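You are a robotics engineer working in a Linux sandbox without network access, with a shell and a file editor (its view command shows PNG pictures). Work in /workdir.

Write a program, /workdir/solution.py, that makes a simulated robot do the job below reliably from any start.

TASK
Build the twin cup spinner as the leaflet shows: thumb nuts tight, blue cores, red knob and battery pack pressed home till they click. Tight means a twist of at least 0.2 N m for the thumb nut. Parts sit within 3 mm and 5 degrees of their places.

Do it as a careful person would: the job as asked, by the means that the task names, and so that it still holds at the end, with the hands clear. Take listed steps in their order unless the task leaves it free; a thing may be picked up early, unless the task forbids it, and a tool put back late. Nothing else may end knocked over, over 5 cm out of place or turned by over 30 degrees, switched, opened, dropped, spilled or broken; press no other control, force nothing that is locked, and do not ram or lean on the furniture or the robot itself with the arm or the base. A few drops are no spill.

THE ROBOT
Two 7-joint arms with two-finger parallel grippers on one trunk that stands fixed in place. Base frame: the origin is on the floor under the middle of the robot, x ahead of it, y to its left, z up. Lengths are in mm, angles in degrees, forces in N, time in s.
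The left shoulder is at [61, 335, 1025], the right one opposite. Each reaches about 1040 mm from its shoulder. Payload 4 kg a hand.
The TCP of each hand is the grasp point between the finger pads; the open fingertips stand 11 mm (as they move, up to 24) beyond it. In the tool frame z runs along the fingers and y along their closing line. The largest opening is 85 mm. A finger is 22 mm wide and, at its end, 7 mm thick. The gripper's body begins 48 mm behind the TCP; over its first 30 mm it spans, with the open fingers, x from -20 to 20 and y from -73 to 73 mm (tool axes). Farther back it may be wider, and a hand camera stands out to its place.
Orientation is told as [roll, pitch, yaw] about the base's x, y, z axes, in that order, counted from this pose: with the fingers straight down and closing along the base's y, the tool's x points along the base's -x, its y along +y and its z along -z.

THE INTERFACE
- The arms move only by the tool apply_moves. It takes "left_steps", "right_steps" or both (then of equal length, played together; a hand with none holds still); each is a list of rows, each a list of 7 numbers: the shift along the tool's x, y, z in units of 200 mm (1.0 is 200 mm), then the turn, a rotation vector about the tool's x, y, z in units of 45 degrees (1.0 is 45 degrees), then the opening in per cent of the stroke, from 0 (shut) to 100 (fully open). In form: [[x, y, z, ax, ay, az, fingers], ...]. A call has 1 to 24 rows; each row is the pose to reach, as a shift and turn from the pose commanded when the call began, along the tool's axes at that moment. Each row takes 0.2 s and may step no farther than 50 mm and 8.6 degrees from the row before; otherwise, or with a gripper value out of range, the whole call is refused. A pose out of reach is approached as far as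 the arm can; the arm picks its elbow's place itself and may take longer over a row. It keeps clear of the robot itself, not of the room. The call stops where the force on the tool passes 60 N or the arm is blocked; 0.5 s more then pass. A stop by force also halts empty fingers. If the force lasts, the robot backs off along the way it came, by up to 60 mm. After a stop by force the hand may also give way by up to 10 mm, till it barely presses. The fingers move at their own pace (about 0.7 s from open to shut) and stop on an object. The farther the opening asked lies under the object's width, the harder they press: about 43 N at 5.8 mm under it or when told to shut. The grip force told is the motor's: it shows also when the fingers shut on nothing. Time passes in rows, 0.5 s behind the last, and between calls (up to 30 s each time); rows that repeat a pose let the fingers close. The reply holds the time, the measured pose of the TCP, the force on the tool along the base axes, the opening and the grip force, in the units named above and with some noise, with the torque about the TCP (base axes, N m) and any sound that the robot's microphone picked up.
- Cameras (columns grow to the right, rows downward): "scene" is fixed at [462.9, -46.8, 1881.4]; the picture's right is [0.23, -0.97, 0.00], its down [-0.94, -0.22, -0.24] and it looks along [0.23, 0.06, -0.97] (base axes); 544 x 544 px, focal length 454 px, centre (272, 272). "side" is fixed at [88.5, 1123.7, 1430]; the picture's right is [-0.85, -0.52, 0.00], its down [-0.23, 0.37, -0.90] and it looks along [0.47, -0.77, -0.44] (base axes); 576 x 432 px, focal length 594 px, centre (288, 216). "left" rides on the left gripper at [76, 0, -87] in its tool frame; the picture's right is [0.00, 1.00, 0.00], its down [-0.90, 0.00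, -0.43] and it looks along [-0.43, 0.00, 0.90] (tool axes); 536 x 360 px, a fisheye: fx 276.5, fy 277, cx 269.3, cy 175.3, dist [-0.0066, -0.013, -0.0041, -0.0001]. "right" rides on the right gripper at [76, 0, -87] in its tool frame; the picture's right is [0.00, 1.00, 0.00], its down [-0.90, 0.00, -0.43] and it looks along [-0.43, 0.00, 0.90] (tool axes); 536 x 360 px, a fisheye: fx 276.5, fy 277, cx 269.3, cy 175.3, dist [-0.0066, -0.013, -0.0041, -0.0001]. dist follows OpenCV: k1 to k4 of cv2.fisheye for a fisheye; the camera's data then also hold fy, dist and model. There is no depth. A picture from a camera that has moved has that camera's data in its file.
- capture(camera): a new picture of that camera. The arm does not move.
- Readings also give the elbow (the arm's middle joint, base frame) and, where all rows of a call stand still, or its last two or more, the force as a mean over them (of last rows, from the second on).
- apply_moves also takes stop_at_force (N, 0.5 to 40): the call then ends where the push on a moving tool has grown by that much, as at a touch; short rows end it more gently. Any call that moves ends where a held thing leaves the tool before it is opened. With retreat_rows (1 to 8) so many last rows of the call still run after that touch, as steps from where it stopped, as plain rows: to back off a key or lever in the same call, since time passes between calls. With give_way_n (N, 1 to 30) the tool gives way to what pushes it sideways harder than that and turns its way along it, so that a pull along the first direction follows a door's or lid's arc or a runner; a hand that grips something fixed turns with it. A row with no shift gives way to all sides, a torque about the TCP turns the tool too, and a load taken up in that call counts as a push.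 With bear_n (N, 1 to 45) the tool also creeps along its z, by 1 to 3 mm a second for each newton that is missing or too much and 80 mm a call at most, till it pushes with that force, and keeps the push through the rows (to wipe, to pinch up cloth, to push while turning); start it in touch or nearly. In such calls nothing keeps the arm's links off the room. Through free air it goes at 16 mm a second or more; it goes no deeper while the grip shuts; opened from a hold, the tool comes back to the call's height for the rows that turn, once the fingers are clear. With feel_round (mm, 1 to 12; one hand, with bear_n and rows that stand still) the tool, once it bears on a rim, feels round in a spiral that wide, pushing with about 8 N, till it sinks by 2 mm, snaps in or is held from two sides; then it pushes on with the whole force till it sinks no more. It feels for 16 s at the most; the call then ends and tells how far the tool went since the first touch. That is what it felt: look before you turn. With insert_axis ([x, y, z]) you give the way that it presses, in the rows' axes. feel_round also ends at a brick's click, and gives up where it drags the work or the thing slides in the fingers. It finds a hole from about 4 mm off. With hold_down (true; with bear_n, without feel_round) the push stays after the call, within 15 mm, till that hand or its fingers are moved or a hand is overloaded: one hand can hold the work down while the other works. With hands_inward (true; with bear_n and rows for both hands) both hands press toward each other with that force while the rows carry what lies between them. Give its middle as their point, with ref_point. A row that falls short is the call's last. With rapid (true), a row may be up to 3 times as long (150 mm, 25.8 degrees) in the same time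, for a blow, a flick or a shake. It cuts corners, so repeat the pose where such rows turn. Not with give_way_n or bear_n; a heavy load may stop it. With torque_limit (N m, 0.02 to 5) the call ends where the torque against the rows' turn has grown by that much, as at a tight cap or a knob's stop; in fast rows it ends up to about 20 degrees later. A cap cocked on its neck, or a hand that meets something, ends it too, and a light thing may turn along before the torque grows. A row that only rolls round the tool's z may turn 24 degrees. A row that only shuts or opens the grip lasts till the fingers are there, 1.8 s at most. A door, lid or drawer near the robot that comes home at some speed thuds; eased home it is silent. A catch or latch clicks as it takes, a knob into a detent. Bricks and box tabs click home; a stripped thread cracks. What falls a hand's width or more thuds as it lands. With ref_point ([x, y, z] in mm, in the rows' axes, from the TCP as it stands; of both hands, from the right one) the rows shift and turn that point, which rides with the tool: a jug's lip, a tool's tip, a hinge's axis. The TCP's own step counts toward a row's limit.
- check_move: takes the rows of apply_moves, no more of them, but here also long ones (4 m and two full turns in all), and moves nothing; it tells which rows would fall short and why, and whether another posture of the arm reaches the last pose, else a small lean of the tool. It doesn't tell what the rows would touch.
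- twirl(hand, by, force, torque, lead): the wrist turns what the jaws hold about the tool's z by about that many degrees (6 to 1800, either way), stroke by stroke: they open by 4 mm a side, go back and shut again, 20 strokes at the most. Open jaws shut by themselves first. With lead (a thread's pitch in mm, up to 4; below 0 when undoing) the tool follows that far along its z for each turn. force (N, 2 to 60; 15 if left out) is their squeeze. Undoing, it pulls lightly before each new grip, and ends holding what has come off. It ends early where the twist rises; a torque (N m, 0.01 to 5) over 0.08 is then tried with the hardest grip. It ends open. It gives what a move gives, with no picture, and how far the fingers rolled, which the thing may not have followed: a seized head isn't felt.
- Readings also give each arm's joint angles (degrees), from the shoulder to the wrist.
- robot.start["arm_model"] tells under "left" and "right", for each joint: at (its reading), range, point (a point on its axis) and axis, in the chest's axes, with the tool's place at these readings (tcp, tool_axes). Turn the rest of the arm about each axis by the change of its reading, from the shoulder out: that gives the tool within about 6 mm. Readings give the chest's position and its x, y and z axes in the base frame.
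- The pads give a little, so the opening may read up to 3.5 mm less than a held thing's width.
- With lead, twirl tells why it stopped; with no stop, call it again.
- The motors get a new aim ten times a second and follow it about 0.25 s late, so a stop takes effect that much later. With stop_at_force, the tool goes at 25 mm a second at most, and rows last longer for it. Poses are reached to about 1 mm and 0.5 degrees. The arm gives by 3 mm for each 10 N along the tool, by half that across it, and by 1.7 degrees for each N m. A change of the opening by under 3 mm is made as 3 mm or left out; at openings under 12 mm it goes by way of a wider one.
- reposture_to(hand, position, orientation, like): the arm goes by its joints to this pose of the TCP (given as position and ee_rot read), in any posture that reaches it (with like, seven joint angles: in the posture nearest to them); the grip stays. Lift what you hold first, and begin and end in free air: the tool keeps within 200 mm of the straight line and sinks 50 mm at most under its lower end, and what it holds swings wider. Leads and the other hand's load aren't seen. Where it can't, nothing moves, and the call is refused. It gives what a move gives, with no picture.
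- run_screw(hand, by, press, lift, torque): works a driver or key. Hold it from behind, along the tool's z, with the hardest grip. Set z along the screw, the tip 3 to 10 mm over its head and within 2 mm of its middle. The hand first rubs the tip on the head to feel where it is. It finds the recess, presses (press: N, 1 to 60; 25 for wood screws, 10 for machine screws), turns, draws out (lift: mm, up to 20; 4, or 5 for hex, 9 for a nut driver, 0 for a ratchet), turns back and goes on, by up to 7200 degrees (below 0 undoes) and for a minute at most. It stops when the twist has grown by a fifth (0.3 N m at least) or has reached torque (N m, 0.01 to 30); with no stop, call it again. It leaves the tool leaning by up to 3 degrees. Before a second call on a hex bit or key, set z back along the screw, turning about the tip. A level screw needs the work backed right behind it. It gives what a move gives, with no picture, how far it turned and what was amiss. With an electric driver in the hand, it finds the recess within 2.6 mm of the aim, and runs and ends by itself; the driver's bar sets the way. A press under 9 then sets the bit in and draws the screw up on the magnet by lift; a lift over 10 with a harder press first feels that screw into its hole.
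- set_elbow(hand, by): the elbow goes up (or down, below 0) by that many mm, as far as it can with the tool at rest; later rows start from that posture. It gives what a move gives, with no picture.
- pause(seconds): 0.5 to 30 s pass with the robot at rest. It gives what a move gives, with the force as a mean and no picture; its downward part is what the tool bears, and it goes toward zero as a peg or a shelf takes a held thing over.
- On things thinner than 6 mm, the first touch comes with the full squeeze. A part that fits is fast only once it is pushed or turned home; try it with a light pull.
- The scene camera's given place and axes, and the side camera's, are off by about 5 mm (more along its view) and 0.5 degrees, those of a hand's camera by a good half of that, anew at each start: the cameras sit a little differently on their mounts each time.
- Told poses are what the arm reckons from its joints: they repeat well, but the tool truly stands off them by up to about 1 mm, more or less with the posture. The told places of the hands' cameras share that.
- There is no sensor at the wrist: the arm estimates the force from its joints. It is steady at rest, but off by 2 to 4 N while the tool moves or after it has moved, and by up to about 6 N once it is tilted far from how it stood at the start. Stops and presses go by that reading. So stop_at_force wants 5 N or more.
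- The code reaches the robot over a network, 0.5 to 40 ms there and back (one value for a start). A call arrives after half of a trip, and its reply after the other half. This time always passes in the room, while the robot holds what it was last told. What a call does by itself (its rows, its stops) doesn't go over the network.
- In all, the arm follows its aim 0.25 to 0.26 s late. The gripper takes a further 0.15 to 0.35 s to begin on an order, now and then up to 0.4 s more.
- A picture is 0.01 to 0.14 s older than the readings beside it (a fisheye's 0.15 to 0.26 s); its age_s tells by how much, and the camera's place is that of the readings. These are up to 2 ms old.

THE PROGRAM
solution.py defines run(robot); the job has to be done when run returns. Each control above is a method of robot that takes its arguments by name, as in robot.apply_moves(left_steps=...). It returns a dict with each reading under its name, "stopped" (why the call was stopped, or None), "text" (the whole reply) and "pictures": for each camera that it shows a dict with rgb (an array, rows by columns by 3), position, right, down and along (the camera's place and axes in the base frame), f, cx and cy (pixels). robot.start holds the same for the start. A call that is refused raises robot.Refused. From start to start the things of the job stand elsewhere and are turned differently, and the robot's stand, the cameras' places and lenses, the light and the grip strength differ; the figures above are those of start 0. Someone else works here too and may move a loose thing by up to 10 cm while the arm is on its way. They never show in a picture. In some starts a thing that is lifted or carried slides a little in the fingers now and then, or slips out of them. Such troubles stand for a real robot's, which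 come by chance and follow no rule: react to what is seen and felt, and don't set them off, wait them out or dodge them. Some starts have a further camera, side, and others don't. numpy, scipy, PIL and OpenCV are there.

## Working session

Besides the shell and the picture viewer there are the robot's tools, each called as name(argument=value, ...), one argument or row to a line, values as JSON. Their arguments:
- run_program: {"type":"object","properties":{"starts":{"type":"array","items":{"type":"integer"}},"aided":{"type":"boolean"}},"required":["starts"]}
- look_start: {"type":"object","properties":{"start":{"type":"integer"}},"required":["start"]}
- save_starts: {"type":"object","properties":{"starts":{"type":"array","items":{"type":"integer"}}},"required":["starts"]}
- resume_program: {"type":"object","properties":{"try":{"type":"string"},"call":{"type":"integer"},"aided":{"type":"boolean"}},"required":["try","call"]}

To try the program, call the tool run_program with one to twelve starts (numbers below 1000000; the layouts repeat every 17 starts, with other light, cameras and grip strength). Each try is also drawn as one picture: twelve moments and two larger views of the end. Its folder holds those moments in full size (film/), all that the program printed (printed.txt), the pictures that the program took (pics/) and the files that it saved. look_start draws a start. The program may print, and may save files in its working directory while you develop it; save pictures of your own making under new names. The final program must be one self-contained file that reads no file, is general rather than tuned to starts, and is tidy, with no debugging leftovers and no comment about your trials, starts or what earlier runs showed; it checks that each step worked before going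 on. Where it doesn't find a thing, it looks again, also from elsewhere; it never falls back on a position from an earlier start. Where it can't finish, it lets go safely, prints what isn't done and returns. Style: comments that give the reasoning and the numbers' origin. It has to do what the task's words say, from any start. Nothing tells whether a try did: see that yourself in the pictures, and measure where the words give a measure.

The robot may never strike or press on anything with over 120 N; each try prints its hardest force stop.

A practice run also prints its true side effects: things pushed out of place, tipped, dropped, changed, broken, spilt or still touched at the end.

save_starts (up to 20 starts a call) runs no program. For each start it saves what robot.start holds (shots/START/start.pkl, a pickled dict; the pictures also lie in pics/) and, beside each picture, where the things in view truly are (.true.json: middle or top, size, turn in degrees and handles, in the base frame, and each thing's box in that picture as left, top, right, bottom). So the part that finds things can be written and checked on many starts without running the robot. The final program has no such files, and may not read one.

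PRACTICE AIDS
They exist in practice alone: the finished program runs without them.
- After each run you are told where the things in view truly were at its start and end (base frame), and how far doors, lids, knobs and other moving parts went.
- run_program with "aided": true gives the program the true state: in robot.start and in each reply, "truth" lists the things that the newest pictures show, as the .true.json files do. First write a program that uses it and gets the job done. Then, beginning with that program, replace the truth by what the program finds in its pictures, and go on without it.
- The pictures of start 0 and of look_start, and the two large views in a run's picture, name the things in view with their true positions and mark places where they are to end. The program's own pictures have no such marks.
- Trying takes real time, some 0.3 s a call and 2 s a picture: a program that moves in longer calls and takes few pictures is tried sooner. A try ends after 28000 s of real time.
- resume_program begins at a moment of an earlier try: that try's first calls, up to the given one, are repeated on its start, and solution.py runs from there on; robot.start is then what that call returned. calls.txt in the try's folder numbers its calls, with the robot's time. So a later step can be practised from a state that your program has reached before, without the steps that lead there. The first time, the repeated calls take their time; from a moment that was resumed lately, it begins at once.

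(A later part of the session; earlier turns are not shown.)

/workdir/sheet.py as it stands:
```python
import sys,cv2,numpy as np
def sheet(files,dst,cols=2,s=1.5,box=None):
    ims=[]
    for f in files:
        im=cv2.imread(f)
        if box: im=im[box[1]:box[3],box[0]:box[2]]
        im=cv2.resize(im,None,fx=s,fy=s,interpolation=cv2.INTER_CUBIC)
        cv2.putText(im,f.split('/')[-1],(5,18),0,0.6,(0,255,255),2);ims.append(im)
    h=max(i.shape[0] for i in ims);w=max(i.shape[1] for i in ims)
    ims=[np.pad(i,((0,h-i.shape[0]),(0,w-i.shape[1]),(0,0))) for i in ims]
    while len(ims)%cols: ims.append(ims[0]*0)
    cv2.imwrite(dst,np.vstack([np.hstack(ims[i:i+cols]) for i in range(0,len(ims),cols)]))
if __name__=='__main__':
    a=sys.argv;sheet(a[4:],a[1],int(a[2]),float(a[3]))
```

View /workdir/v/a.png

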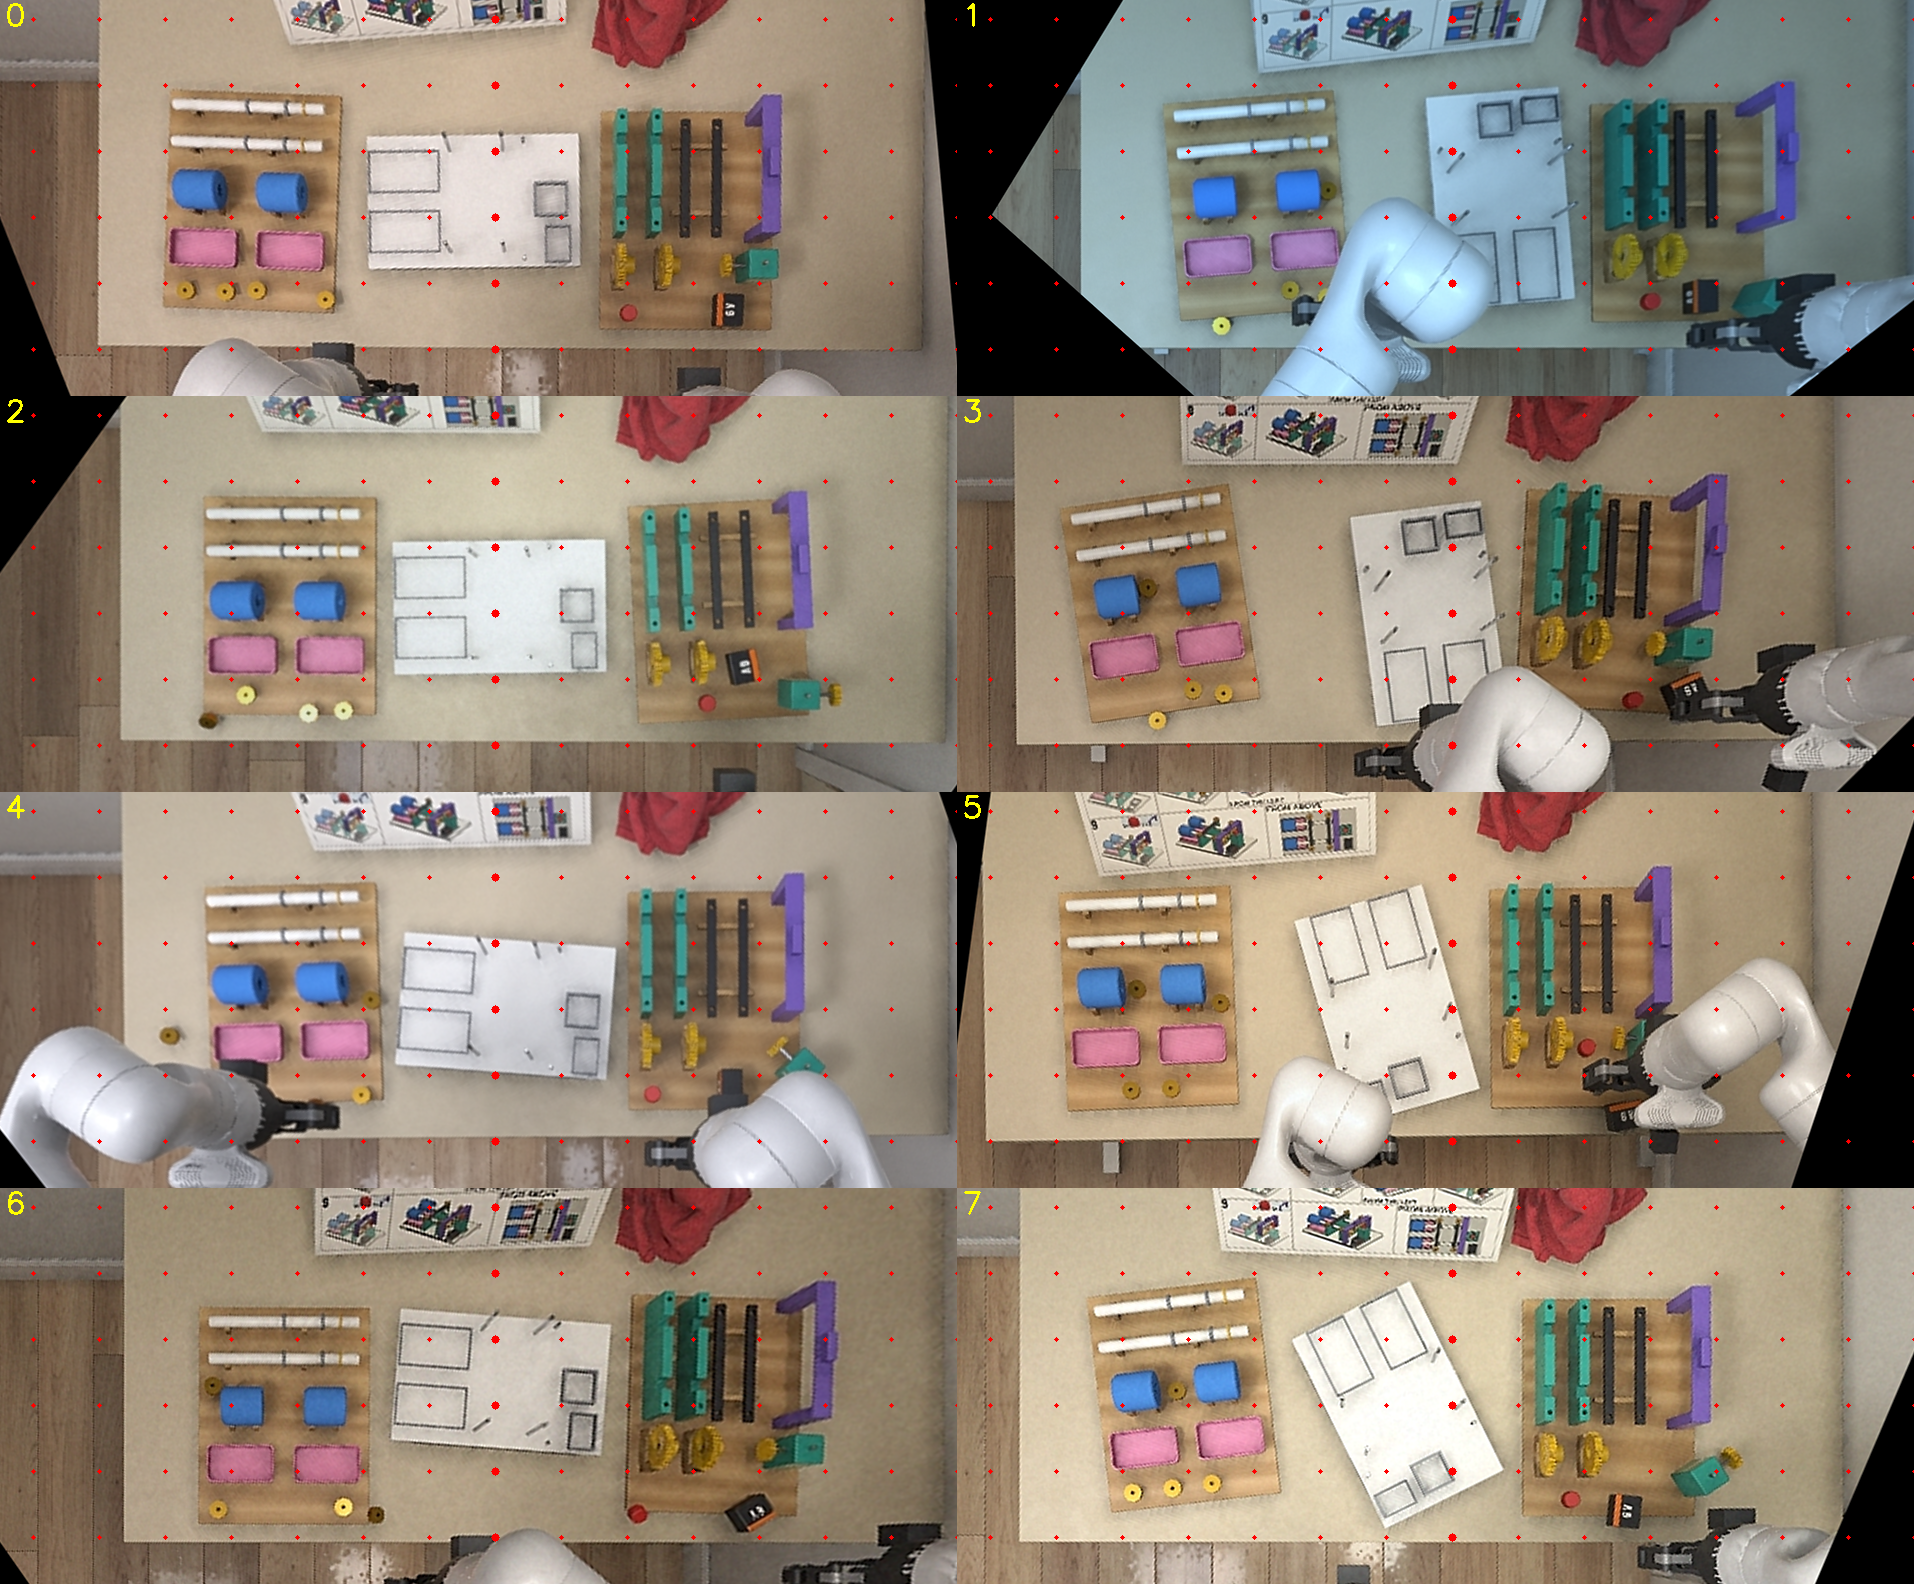

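View /workdir/v/b.png

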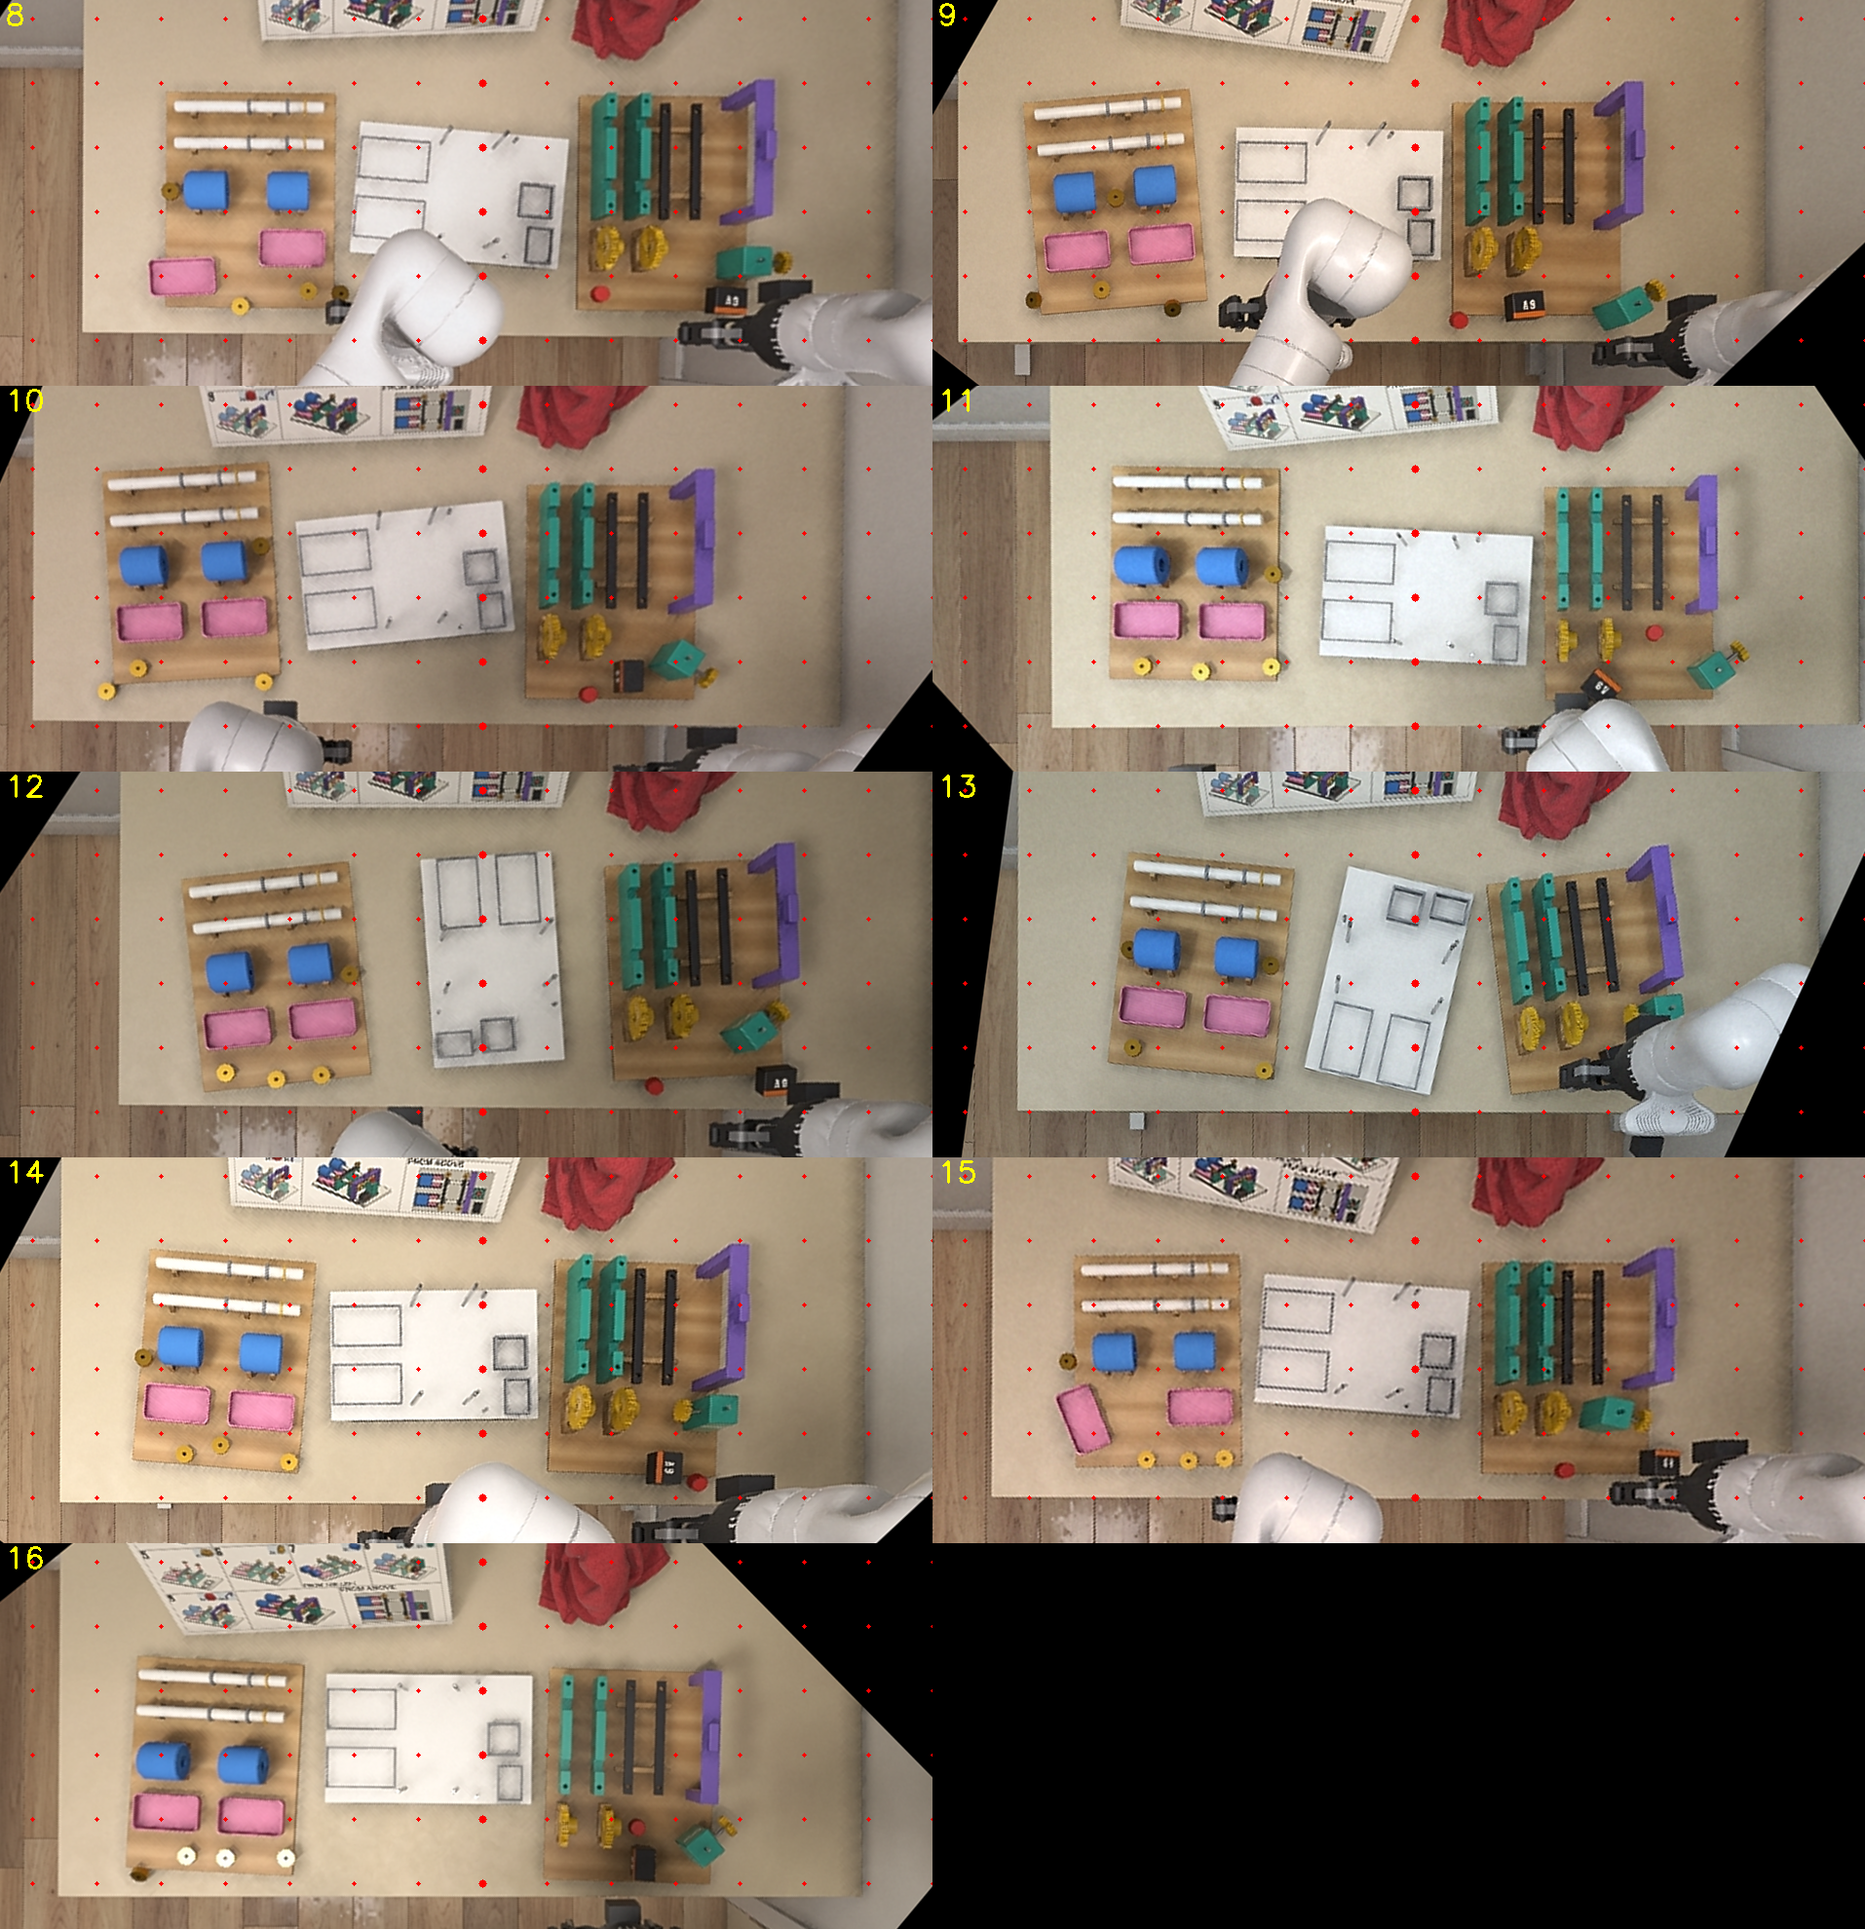

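```bash
cd /workdir; cat > lib1.py <<'E'
import numpy as np, cv2, pickle, time
from scipy.spatial.transform import Rotation as Rot
np.set_printoptions(precision=2,suppress=True,linewidth=200)
R0=np.diag([-1.,1.,-1.])
def rot(v): return Rot.from_rotvec(v,degrees=True).as_matrix()
def rpy(r,p,y): return Rot.from_euler('xyz',[r,p,y],degrees=True).as_matrix()@R0
def tool(roll,tilt=0,az=0):
    # camera at azimuth roll; fingers lean by tilt toward azimuth az
    a=np.radians(az)
    return rot(np.array([np.sin(a),-np.cos(a),0])*tilt)@rot([0,0,roll])@np.diag([1.,-1,-1])
def split(R):
    z=R[:,2];ax=np.cross([0,0,-1],z);s=np.linalg.norm(ax);t=ax/max(s,1e-9)*np.degrees(np.arctan2(s,-z[2]))
    x=rot(-t)@R[:,0];return t,np.degrees(np.arctan2(x[1],x[0]))
class Arm:
    def __init__(s,robot,name):
        s.r=robot;s.n=name;s.read(robot.start);s.g=100;s.sg=1 if name=='left' else -1;s.S=np.array([61,335*s.sg,1025.])
    def read(s,o):
        s.o=o;s.p=np.array(o[s.n+'_position'],float);s.R=rpy(*o[s.n+'_ee_rot']);s.F=np.array(o[s.n+'_wrist_force']);s.w=o[s.n+'_gripper_width'];s.q=o[s.n+'_joint angles']
    def unwrap(s,p,roll):
        az=np.degrees(np.arctan2(*(p-s.S)[1::-1]));return az+(roll-az+180)%360-180
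    def go(s,p=None,R=None,g=None,step=45,ast=7.5,hold=0,**kw):
        p=s.p if p is None else np.array(p,float);R=s.R if R is None else R;g=s.g if g is None else g
        t0,r0=split(s.R);t1,r1=split(R);r0=s.unwrap(s.p,r0);r1=s.unwrap(p,r1)
        n=max(1,int(np.ceil(max(np.linalg.norm(p-s.p)/step,(np.linalg.norm(t1-t0)+abs(r1-r0))/ast))))
        way=[(s.p+(p-s.p)*k/n,rot(t0+(t1-t0)*k/n)@tool(r0+(r1-r0)*k/n)) for k in range(1,n+1)]
        way+=way[-1:]*hold
        while way:
            rows=[[*map(float,s.R.T@(a-s.p)/200),*map(float,Rot.from_matrix(s.R.T@b).as_rotvec(degrees=True)/45),g] for a,b in way[:20]];way=way[20:]
            o=s.r.apply_moves(**{s.n+'_steps':rows},**kw);s.read(o);s.g=g
            if o['stopped']: print('stopped',o['stopped']);break
        return o
CP=np.array([76.,0,-87]);CA=np.array([-0.43,0,0.903])
def cam_pose(R,target,dist): return np.array(target)-R@CA*dist-R@CP
E
cat lib1.py > solution.py; cat >> solution.py <<'E'
def run(robot):
    L=Arm(robot,'left');Rr=Arm(robot,'right');n=[0];t0=time.time()
    def snap(A,tag):
        o=robot.capture(camera=A.n);n[0]+=1
        pickle.dump((o['pictures'][A.n],A.p,A.R,A.w),open(f'{n[0]:02d}_{tag}.pkl','wb'))
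        print(n[0],tag,A.p,A.q,A.o[A.n+'_elbow'],round(time.time()-t0))
    def look(A,tag,t,roll,dist,tilt=0,az=0):
        R=tool(roll,tilt,az);p=cam_pose(R,t,dist)
        A.go(p,R,hold=1);e=np.linalg.norm(A.p-p)
        if e>3: print('short',p,A.p)
        snap(A,tag)
    for A in (L,Rr):
        o=robot.reposture_to(hand=A.n,position=[480,330*A.sg,960],orientation=[0,0,179.9],like=[0,20,0,90,0,70,0]);A.read(o)
        print(A.p,A.q,o['stopped'],o['time'])
    A=Rr
    for d in ([.3,0,0],[.3,0,0],[-.3,0,0],[0,.3,0],[0,.3,0],[0,-.3,0],[0,0,.3],[0,0,-.3],[1,0,0],[0,1,0],[-1,-1,0]):
        p=A.p;A.go(p+d);print(d,A.p-p,A.F,A.o['right_ee_rot'])
    for A in (Rr,L):
        A.go([600,60*A.sg,900],tool(0))
        for roll in (0,70,140,70,-70,-130):
            A.go([620,40*A.sg,880],tool(-roll*A.sg),hold=1);snap(A,'cal')
        for g in (100,70,40,15,0):
            A.go([560,40*A.sg,880],tool(0),g=g,hold=5);snap(A,f'g{g}')
        A.go(g=100)
        look(A,'base',[718,40,750],0,260,30,-20*A.sg)
        look(A,'base',[718,40+90*A.sg,750],0,215,30,-20*A.sg)
        look(A,'base',[718,40,780],0,240,60,-20*A.sg)
        A.go([600,100*A.sg,950],tool(-90*A.sg));A.go([480,330*A.sg,960],tool(0))
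    A=Rr
    A.go([600,-200,930],tool(0))
    look(A,'block',[752,-200,790],0,190,25,0)
    look(A,'blockside',[752,-177,790],-90,170,50,-70)
    A.go(A.p+[0,0,60])
    look(A,'guard',[752,-382,810],0,190,25,0)
    look(A,'guardside',[752,-382,800],-90,230,50,-70)
    A.go(A.p+[0,0,60])
    look(A,'motor',[617,-361,800],0,170,25,0)
    look(A,'motorside',[617,-361,800],0,170,70,0)
    look(A,'gearside',[617,-215,796],0,170,70,0)
    A.go([480,-330,960],tool(0))
    A=L
    A.go([600,370,930],tool(0))
    look(A,'arbor',[825,374,771],0,170,30,0)
    look(A,'core',[721,317,792],0,150,25,0)
    look(A,'pan',[641,314,757],0,150,25,0)
    look(A,'nut',[575,370,757],0,140,25,0)
    A.go([480,200,960],tool(0));Rr.go([480,-100,960],tool(0))
    look(L,'hand',[480,-100,1020],-90,220,90,-90)
    Rr.go([480,-100,960],tool(90),g=30,hold=4);snap(L,'hand')
E
```

```text
(no output)
```

run_program(
  starts=[0],
)

```text
start 0: the program ran to its end; ended at 168 s after 114 calls; force stops 0; side effects: none; picture: runs/006_start0/film.png
truly, at the start (base frame, mm): spinner base middle [718.0, 40.0, 790.0], turned -89.0 degrees; pink drip pan middle [645.0, 444.0, 757.0], turned -92.0 degrees; bearing block middle [752.0, -177.0, 778.0], turned -90.0 degrees; clamp bar middle [752.0, -277.0, 762.0], turned -90.0 degrees; white arbor middle [798.0, 374.0, 771.0], turned -111.0 degrees; yellow gear middle [617.0, -184.0, 796.0], turned 92.0 degrees; pink drip pan middle [641.0, 314.0, 757.0], turned -92.0 degrees; bearing block middle [752.0, -227.0, 778.0], turned -90.0 degrees; clamp bar middle [752.0, -324.0, 762.0], turned -90.0 degrees; white arbor middle [853.0, 372.0, 771.0], turned -111.0 degrees; yellow gear middle [617.0, -249.0, 796.0], turned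 92.0 degrees; spinner motor middle [617.0, -361.0, 791.0], turned -90.0 degrees; gear guard middle [754.0, -382.0, 801.0], turned -90.0 degrees; blue cup core middle [725.0, 437.0, 792.0], turned 114.0 degrees; blue cup core middle [721.0, 317.0, 792.0], turned 112.0 degrees; thumb nut middle [581.0, 471.0, 755.0], turned -92.0 degrees
truly, at the end (base frame, mm): spinner base middle [718.0, 40.0, 790.0], turned -89.0 degrees; pink drip pan middle [646.0, 446.0, 757.0], turned -92.0 degrees; bearing block middle [752.0, -177.0, 778.0], turned -90.0 degrees; clamp bar middle [752.0, -277.0, 762.0], turned -90.0 degrees; white arbor middle [799.0, 376.0, 771.0], turned 179.0 degrees; yellow gear middle [617.0, -184.0, 796.0], turned 92.0 degrees; pink drip pan middle [645.0, 337.0, 757.0], turned -91.0 degrees; bearing block middle [752.0, -227.0, 778.0], turned -90.0 degrees; clamp bar middle [752.0, -324.0, 762.0], turned -90.0 degrees; white arbor middle [854.0, 375.0, 771.0], turned 179.0 degrees; yellow gear middle [617.0, -249.0, 796.0], turned 92.0 degrees; spinner motor middle [617.0, -361.0, 791.0], turned -90.0 degrees; gear guard middle [754.0, -382.0, 801.0], turned -90.0 degrees; blue cup core middle [726.0, 439.0, 792.0], turned 178.0 degrees; blue cup core middle [742.0, 233.0, 773.0], turned -20.0 degrees; thumb nut middle [582.0, 473.0, 755.0], turned -92.0 degrees
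[333.0, 134.9, 1278.1] 112
21 g100 [560.   40.3 879.4] [25.5, 45.1, -8.7, 70.6, 6.7, 65.0, -34.7] [331.2, 206.9, 1322.0] 120
22 g70 [560.   39.4 879.4] [25.2, 45.0, -9.0, 70.9, 6.6, 64.5, -34.1] [330.9, 207.8, 1322.9] 122
23 g40 [560.2  39.8 880.8] [25.7, 44.9, -8.5, 70.7, 6.9, 65.0, -34.9] [330.0, 205.9, 1323.1] 125
24 g15 [560.2  40.1 880. ] [25.7, 45.0, -8.5, 70.8, 6.9, 64.8, -34.9] [330.0, 205.9, 1323.1] 128
25 g0 [559.2  40.7 879.6] [25.4, 44.7, -8.8, 71.5, 6.8, 64.1, -34.4] [328.9, 207.9, 1324.8] 131
26 base [680.3  66.9 894.9] [20.9, 39.5, -4.6, 87.3, 12.0, 23.5, -33.6] [311.7, 240.0, 1349.8] 136
27 base [682.4 148.8 850.8] [9.7, 41.2, -8.5, 94.8, 12.5, 14.7, -25.9] [333.0, 289.0, 1342.0] 140
28 base [627.4  83.4 867.4] [33.4, 43.6, 10.5, 125.5, -1.6, -48.1, -28.1] [305.9, 174.0, 1328.9] 143
29 block [ 722.4 -199.   867.4] [9.7, 44.1, -7.1, 81.3, 20.5, 32.0, -29.0] [349.0, -286.0, 1328.1] 156
30 blockside [ 734.2 -127.5  830.1] [38.9, 84.8, 35.1, 12.5, 14.1, 95.9, -121.2] [391.1, -71.9, 1058.8] 162
31 guard [ 721.2 -380.7  890.7] [-15.0, 41.3, -16.1, 83.8, 16.2, 31.2, -6.8] [326.0, -407.0, 1342.1] 170
32 guardside [ 717.9 -310.8  894.1] [40.1, 62.0, 41.2, 63.5, 16.3, 61.3, -116.2] [349.9, -95.0, 1218.0] 175
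33 motor [ 586.5 -361.1  859.7] [-14.6, 30.5, -13.7, 112.9, 22.1, 13.2, -15.9] [263.8, -389.1, 1388.0] 182
short [ 553.51 -361.    820.02] [ 562.7 -361.7  829.6]
34 motorside [ 562.7 -361.7  829.6] [-14.4, 51.3, -9.1, 144.9, 3.7, -74.0, 9.9] [375.9, -417.0, 1289.1] 185
stopped stopped in row 1 (right hand): the arm was blocked (upper arm on something outside); the commanded pose is now the measured one
short [ 553.51 -215.    816.02] [ 559.7 -331.7  821.2]
35 gearside [ 559.7 -331.7  821.2] [-36.5, 70.4, -49.7, 144.8, -12.0, -84.1, 49.2] [373.1, -570.9, 1170.8] 188
36 arbor [789.6 373.8 828.2] [-8.2, 51.6, -6.7, 76.1, 5.5, 22.8, 0.9] [385.0, 382.1, 1287.2] 195
short [690.1  317.   831.05] [691.3 313.2 835.4]
37 core [691.3 313.2 835.4] [0.4, 41.5, -1.8, 94.5, 5.0, 18.3, -6.3] [339.1, 332.8, 1340.0] 199
short [610.1  314.   796.05] [608.6 317.6 791.8]
38 pan [608.6 317.6 791.8] [2.8, 39.7, 1.3, 111.3, 5.8, 4.7, -7.5] [329.0, 322.0, 1349.0] 202
39 nut [543.8 370.2 786.2] [-8.6, 36.6, -2.9, 123.8, 9.8, -5.2, -3.2] [307.1, 373.0, 1362.9] 205
40 hand [ 479.8   12.2 1039.2] [-37.6, 69.0, -66.4, 110.7, -59.5, 37.4, 142.4] [363.9, 576.0, 1181.0] 218
41 hand [ 479.8   12.2 1039.2] [-37.6, 69.0, -66.4, 110.7, -59.5, 37.4, 142.4] [363.9, 576.0, 1181.0] 222
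```

```bash
cd /workdir; cat runs/006*/printed.txt
```

```text
[480.  329.7 959.7] [-4.1, 20.2, -5.2, 98.6, 1.9, 61.2, -1.8] None 8.2
[ 479.7 -330.   959.6] [-5.4, 20.4, -7.0, 98.3, 2.8, 61.5, -2.7] None 16.0
[0.3, 0, 0] [0.3 0.  0.5] [-0.4 -0.6  0.1] [0.0, -0.1, 179.9]
[0.3, 0, 0] [0. 0. 0.] [-0.4 -0.6  0.1] [0.0, -0.1, 179.9]
[-0.3, 0, 0] [ 0.   0.  -0.1] [-0.3 -0.7  0.1] [0.0, -0.1, 179.9]
[0, 0.3, 0] [0.  0.  0.1] [-0.3 -0.6  0.2] [0.0, -0.1, 179.9]
[0, 0.3, 0] [-0.1  0.9 -0.2] [-0.3 -0.6 -0.6] [0.0, -0.1, 179.9]
[0, -0.3, 0] [ 0.2 -0.9  0.2] [ 0.  -0.7 -1.2] [0.0, -0.1, 179.9]
[0, 0, 0.3] [-0.1  0.  -0.1] [ 0.  -0.7 -1.1] [0.0, -0.1, 179.9]
[0, 0, -0.3] [0.  0.1 0. ] [ 0.  -0.7 -1.2] [0.0, -0.1, 179.9]
[1, 0, 0] [ 1.  -0.1  0. ] [ 0.  -0.5 -1.2] [0.0, -0.1, 179.9]
[0, 1, 0] [0.5 1.4 0.1] [-0.1 -0.8 -1. ] [0.0, -0.1, 179.9]
[-1, -1, 0] [-1.2 -1.4 -0.5] [-0.3 -0.9 -1.5] [0.0, -0.1, 179.9]
1 cal [620.5 -40.9 879.6] [24.6, 52.0, -6.4, 56.1, 5.4, 72.0, -30.2] [363.0, -196.7, 1284.8] 28
2 cal [619.8 -39.9 880.2] [18.9, 53.8, -21.2, 55.1, 17.6, 73.8, 33.3] [382.0, -225.8, 1275.1] 32
3 cal [620.  -40.3 880.1] [13.6, 56.2, -35.2, 55.1, 29.2, 75.9, 97.4] [399.9, -255.1, 1262.0] 36
4 cal [620.2 -39.9 880.1] [18.9, 54.0, -21.3, 54.6, 18.0, 74.4, 33.2] [383.0, -225.1, 1273.9] 40
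5 cal [620.1 -40.1 880.6] [31.5, 51.4, 10.2, 56.8, -8.3, 71.9, -92.8] [344.3, -162.0, 1286.2] 46
6 cal [619.3 -39.5 879.7] [36.7, 53.0, 23.3, 55.9, -19.3, 74.7, -146.7] [333.9, -133.0, 1276.1] 49
7 g100 [559.8 -39.6 880.2] [25.8, 44.8, -8.1, 71.0, 6.2, 64.5, -34.3] [328.9, -206.1, 1323.9] 57
8 g70 [560.2 -40.3 879.4] [26.1, 44.9, -7.8, 71.0, 6.5, 64.6, -34.5] [327.9, -204.0, 1323.1] 59
9 g40 [560.  -39.9 880.4] [25.8, 44.8, -8.1, 71.0, 6.2, 64.5, -34.2] [329.1, -206.0, 1324.0] 62
10 g15 [560.  -39.9 880.4] [25.8, 44.8, -8.1, 71.0, 6.2, 64.5, -34.2] [329.1, -206.0, 1324.0] 65
11 g0 [560.  -39.7 879.5] [26.2, 44.9, -7.8, 70.9, 6.5, 64.6, -34.6] [328.1, -204.1, 1322.9] 68
12 base [679.9  12.8 895.2] [30.6, 43.7, -1.2, 78.1, 13.0, 29.7, -41.0] [313.2, -186.9, 1329.1] 72
13 base [682.4 -68.8 850.2] [21.4, 43.4, -3.4, 89.4, 13.5, 17.3, -35.0] [330.9, -230.0, 1330.9] 75
14 base [628.   -2.8 866.5] [57.2, 48.4, 29.5, 117.9, -4.6, -38.6, -43.3] [237.1, -67.0, 1302.1] 78
15 cal [619.1  40.2 879.2] [25.1, 51.9, -5.1, 56.1, 4.2, 72.0, -29.2] [362.0, 193.9, 1284.9] 91
16 cal [620.3  39.7 880.4] [18.6, 53.8, -21.8, 55.1, 18.0, 73.9, 32.9] [382.9, 227.9, 1275.0] 94
17 cal [620.1  40.7 880.8] [13.9, 56.3, -35.3, 54.9, 29.9, 76.4, 96.7] [399.1, 253.0, 1261.1] 98
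18 cal [620.   39.3 880.1] [19.1, 53.7, -20.5, 55.1, 16.9, 73.7, 33.5] [381.0, 225.1, 1276.1] 102
19 cal [619.9  40.3 879.2] [31.2, 51.8, 9.4, 56.3, -7.8, 72.4, -92.7] [345.9, 163.1, 1284.1] 108
20 cal [620.   40.3 880.1] [36.5, 52.6, 22.8, 56.4, -18.8, 74.1, -146.8] [333.0, 134.9, 1278.1] 112
21 g100 [560.   40.3 879.4] [25.5, 45.1, -8.7, 70.6, 6.7, 65.0, -34.7] [331.2, 206.9, 1322.0] 120
22 g70 [560.   39.4 879.4] [25.2, 45.0, -9.0, 70.9, 6.6, 64.5, -34.1] [330.9, 207.8, 1322.9] 122
23 g40 [560.2  39.8 880.8] [25.7, 44.9, -8.5, 70.7, 6.9, 65.0, -34.9] [330.0, 205.9, 1323.1] 125
24 g15 [560.2  40.1 880. ] [25.7, 45.0, -8.5, 70.8, 6.9, 64.8, -34.9] [330.0, 205.9, 1323.1] 128
25 g0 [559.2  40.7 879.6] [25.4, 44.7, -8.8, 71.5, 6.8, 64.1, -34.4] [328.9, 207.9, 1324.8] 131
26 base [680.3  66.9 894.9] [20.9, 39.5, -4.6, 87.3, 12.0, 23.5, -33.6] [311.7, 240.0, 1349.8] 136
27 base [682.4 148.8 850.8] [9.7, 41.2, -8.5, 94.8, 12.5, 14.7, -25.9] [333.0, 289.0, 1342.0] 140
28 base [627.4  83.4 867.4] [33.4, 43.6, 10.5, 125.5, -1.6, -48.1, -28.1] [305.9, 174.0, 1328.9] 143
29 block [ 722.4 -199.   867.4] [9.7, 44.1, -7.1, 81.3, 20.5, 32.0, -29.0] [349.0, -286.0, 1328.1] 156
30 blockside [ 734.2 -127.5  830.1] [38.9, 84.8, 35.1, 12.5, 14.1, 95.9, -121.2] [391.1, -71.9, 1058.8] 162
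31 guard [ 721.2 -380.7  890.7] [-15.0, 41.3, -16.1, 83.8, 16.2, 31.2, -6.8] [326.0, -407.0, 1342.1] 170
32 guardside [ 717.9 -310.8  894.1] [40.1, 62.0, 41.2, 63.5, 16.3, 61.3, -116.2] [349.9, -95.0, 1218.0] 175
33 motor [ 586.5 -361.1  859.7] [-14.6, 30.5, -13.7, 112.9, 22.1, 13.2, -15.9] [263.8, -389.1, 1388.0] 182
short [ 553.51 -361.    820.02] [ 562.7 -361.7  829.6]
34 motorside [ 562.7 -361.7  829.6] [-14.4, 51.3, -9.1, 144.9, 3.7, -74.0, 9.9] [375.9, -417.0, 1289.1] 185
stopped stopped in row 1 (right hand): the arm was blocked (upper arm on something outside); the commanded pose is now the measured one
short [ 553.51 -215.    816.02] [ 559.7 -331.7  821.2]
35 gearside [ 559.7 -331.7  821.2] [-36.5, 70.4, -49.7, 144.8, -12.0, -84.1, 49.2] [373.1, -570.9, 1170.8] 188
36 arbor [789.6 373.8 828.2] [-8.2, 51.6, -6.7, 76.1, 5.5, 22.8, 0.9] [385.0, 382.1, 1287.2] 195
short [690.1  317.   831.05] [691.3 313.2 835.4]
37 core [691.3 313.2 835.4] [0.4, 41.5, -1.8, 94.5, 5.0, 18.3, -6.3] [339.1, 332.8, 1340.0] 199
short [610.1  314.   796.05] [608.6 317.6 791.8]
38 pan [608.6 317.6 791.8] [2.8, 39.7, 1.3, 111.3, 5.8, 4.7, -7.5] [329.0, 322.0, 1349.0] 202
39 nut [543.8 370.2 786.2] [-8.6, 36.6, -2.9, 123.8, 9.8, -5.2, -3.2] [307.1, 373.0, 1362.9] 205
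40 hand [ 479.8   12.2 1039.2] [-37.6, 69.0, -66.4, 110.7, -59.5, 37.4, 142.4] [363.9, 576.0, 1181.0] 218
41 hand [ 479.8   12.2 1039.2] [-37.6, 69.0, -66.4, 110.7, -59.5, 37.4, 142.4] [363.9, 576.0, 1181.0] 222
```

```bash
cd /workdir; cat > dump.py <<'E'
import pickle,glob,cv2,os,sys
os.makedirs(sys.argv[2],exist_ok=True)
for f in sorted(glob.glob(sys.argv[1]+'/*.pkl')):
    c=pickle.load(open(f,'rb'))[0];cv2.imwrite(sys.argv[2]+'/'+os.path.basename(f)[:-3]+'png',c['rgb'][:,:,::-1])
E
python3 dump.py runs/006_start0 e6; python3 sheet.py v/a.png 3 1.2 e6/07* e6/09* e6/11* e6/12* e6/14* e6/30* e6/32* e6/34* e6/36* e6/33* e6/40* e6/41*
```

```text
(no output)
```

View /workdir/v/a.png

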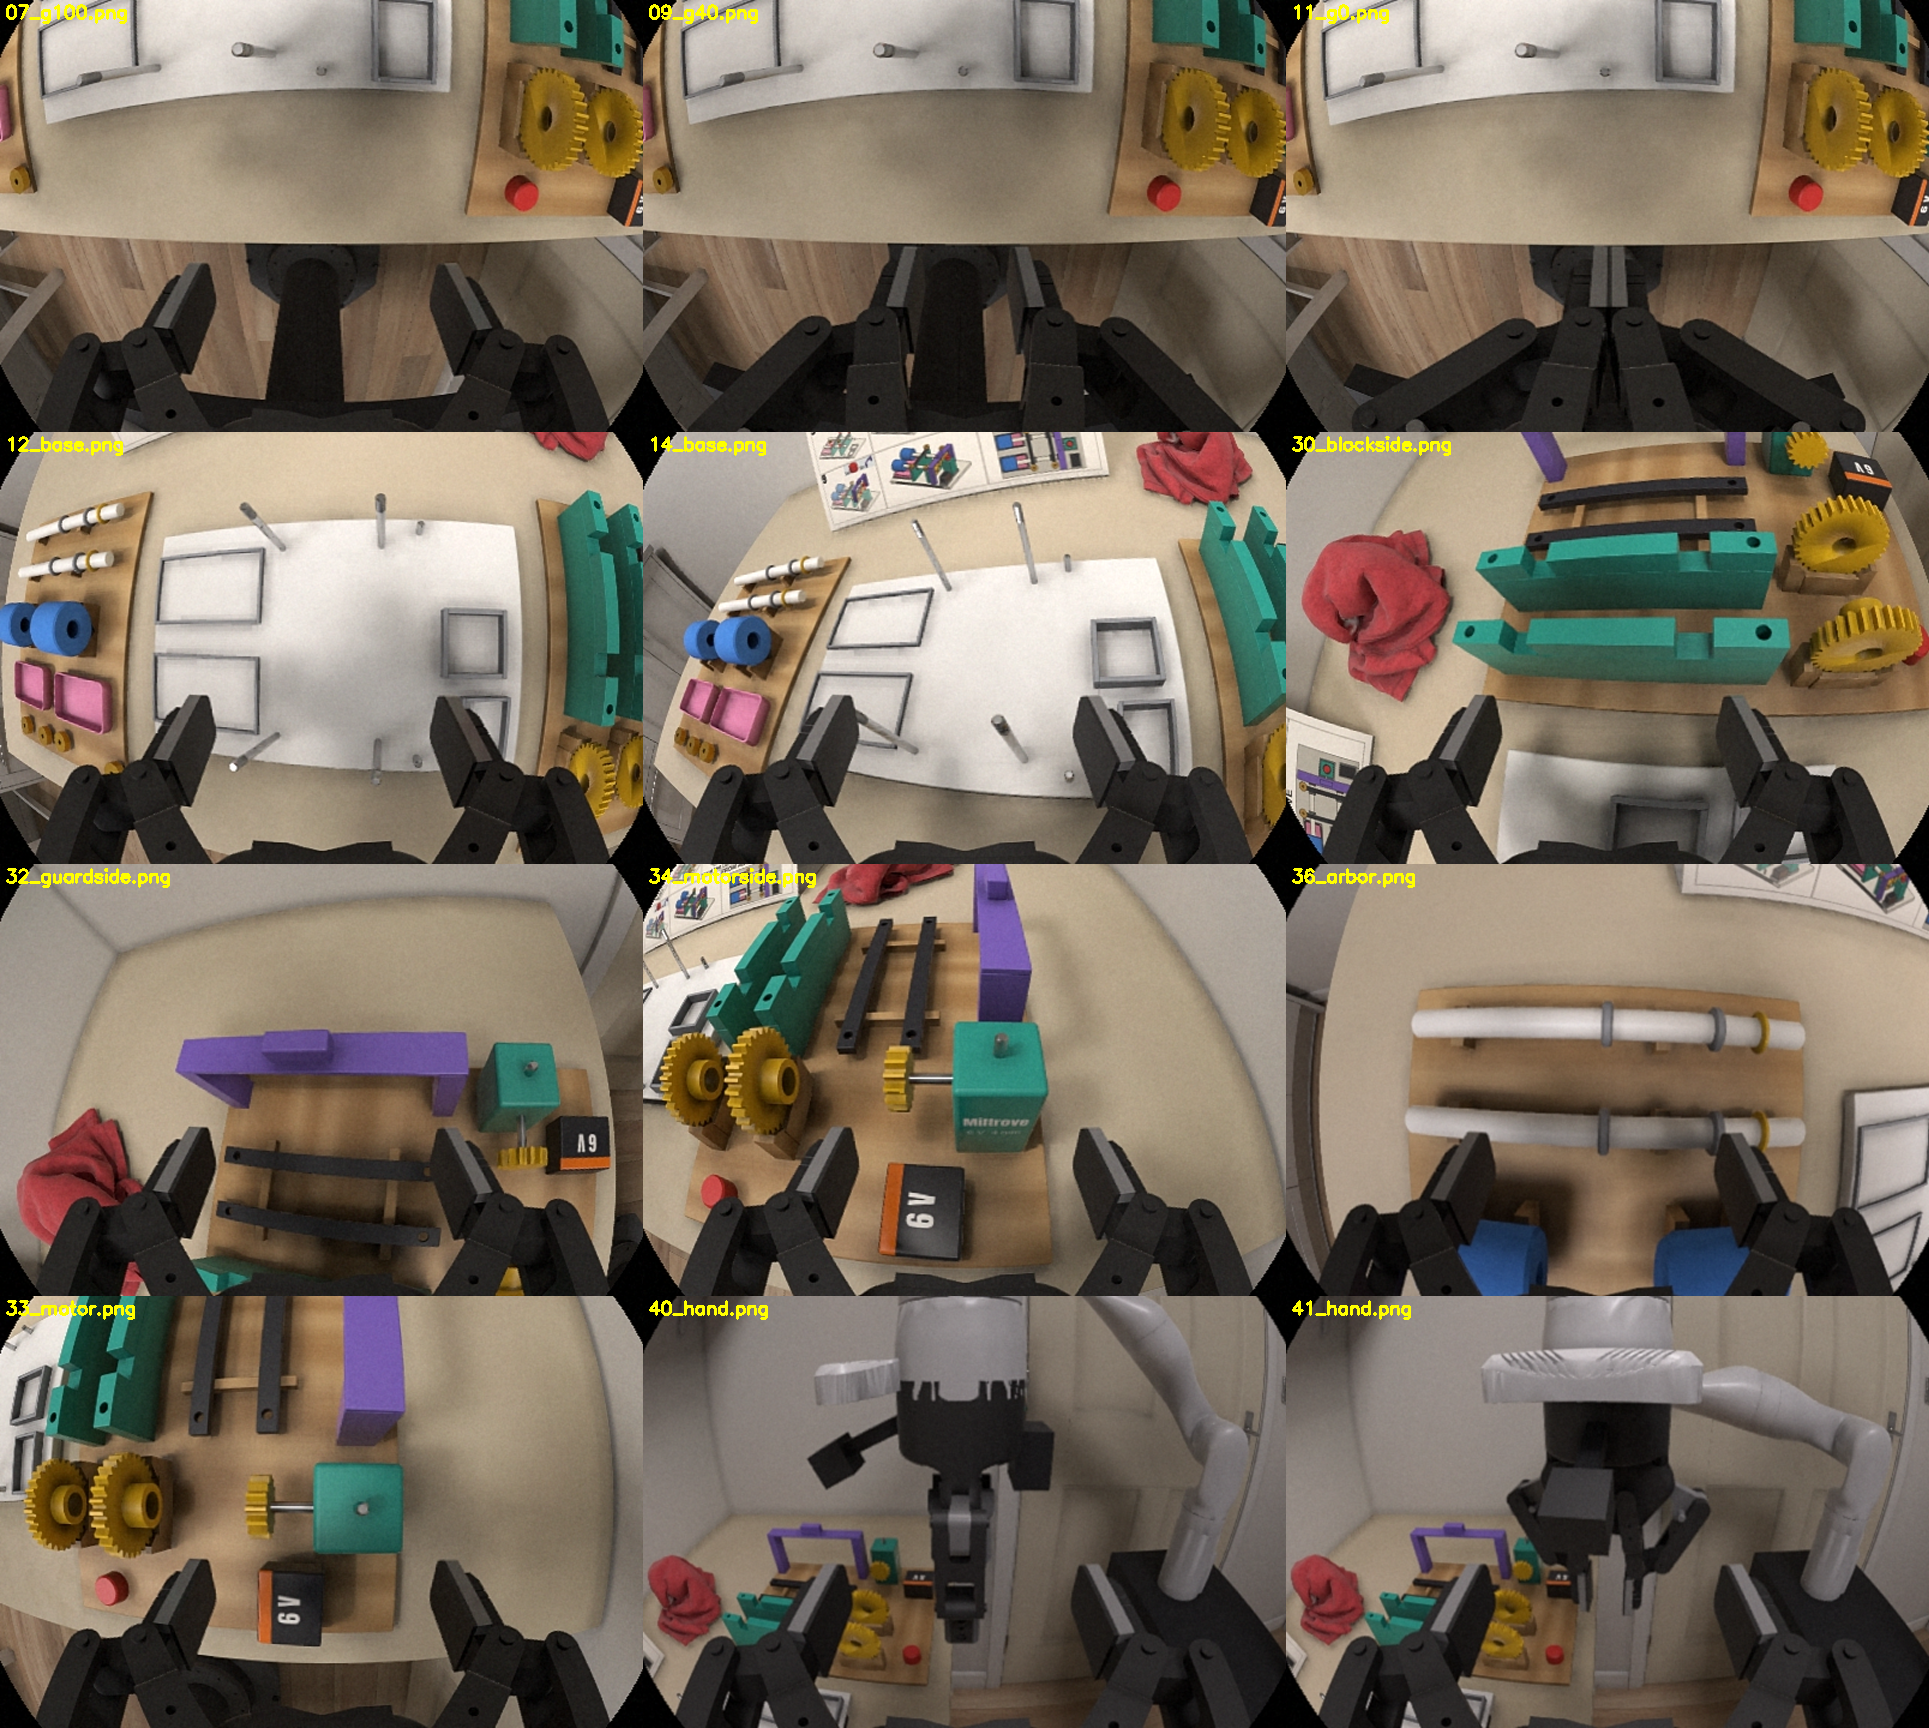

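```bash
cd /workdir
cat lib1.py > solution.py; cat >> solution.py <<'E'
def run(robot):
    L=Arm(robot,'left');Rr=Arm(robot,'right');n=[0];t0=time.time()
    def snap(A,tag):
        o=robot.capture(camera=A.n);n[0]+=1
        pickle.dump((o['pictures'][A.n],A.p,A.R,A.w),open(f'{n[0]:02d}_{tag}.pkl','wb'))
    for A in (L,Rr):
        o=robot.reposture_to(hand=A.n,position=[520,330*A.sg,940],orientation=[0,0,179.9],like=[0,20,0,90,0,70,0]);A.read(o)
    for A,y in ((L,380),(Rr,-280)):
        A.go([570,y,930],tool(0,25,0));snap(A,A.n+'_near')
        A.go([720,y,930],tool(0,25,0));snap(A,A.n+'_far')
        A.go([690,40+30*A.sg,930],tool(0,25,0));snap(A,A.n+'_base')
        A.go([640,40+30*A.sg,890],tool(-80*A.sg,15,0));snap(A,A.n+'_base2')
        A.go([520,330*A.sg,940],tool(0))
    o=robot.capture(camera='scene');pickle.dump((o['pictures']['scene'],),open('09_scene.pkl','wb'))
    print(o.get('time'),round(time.time()-t0))
E
```

```text
(no output)
```

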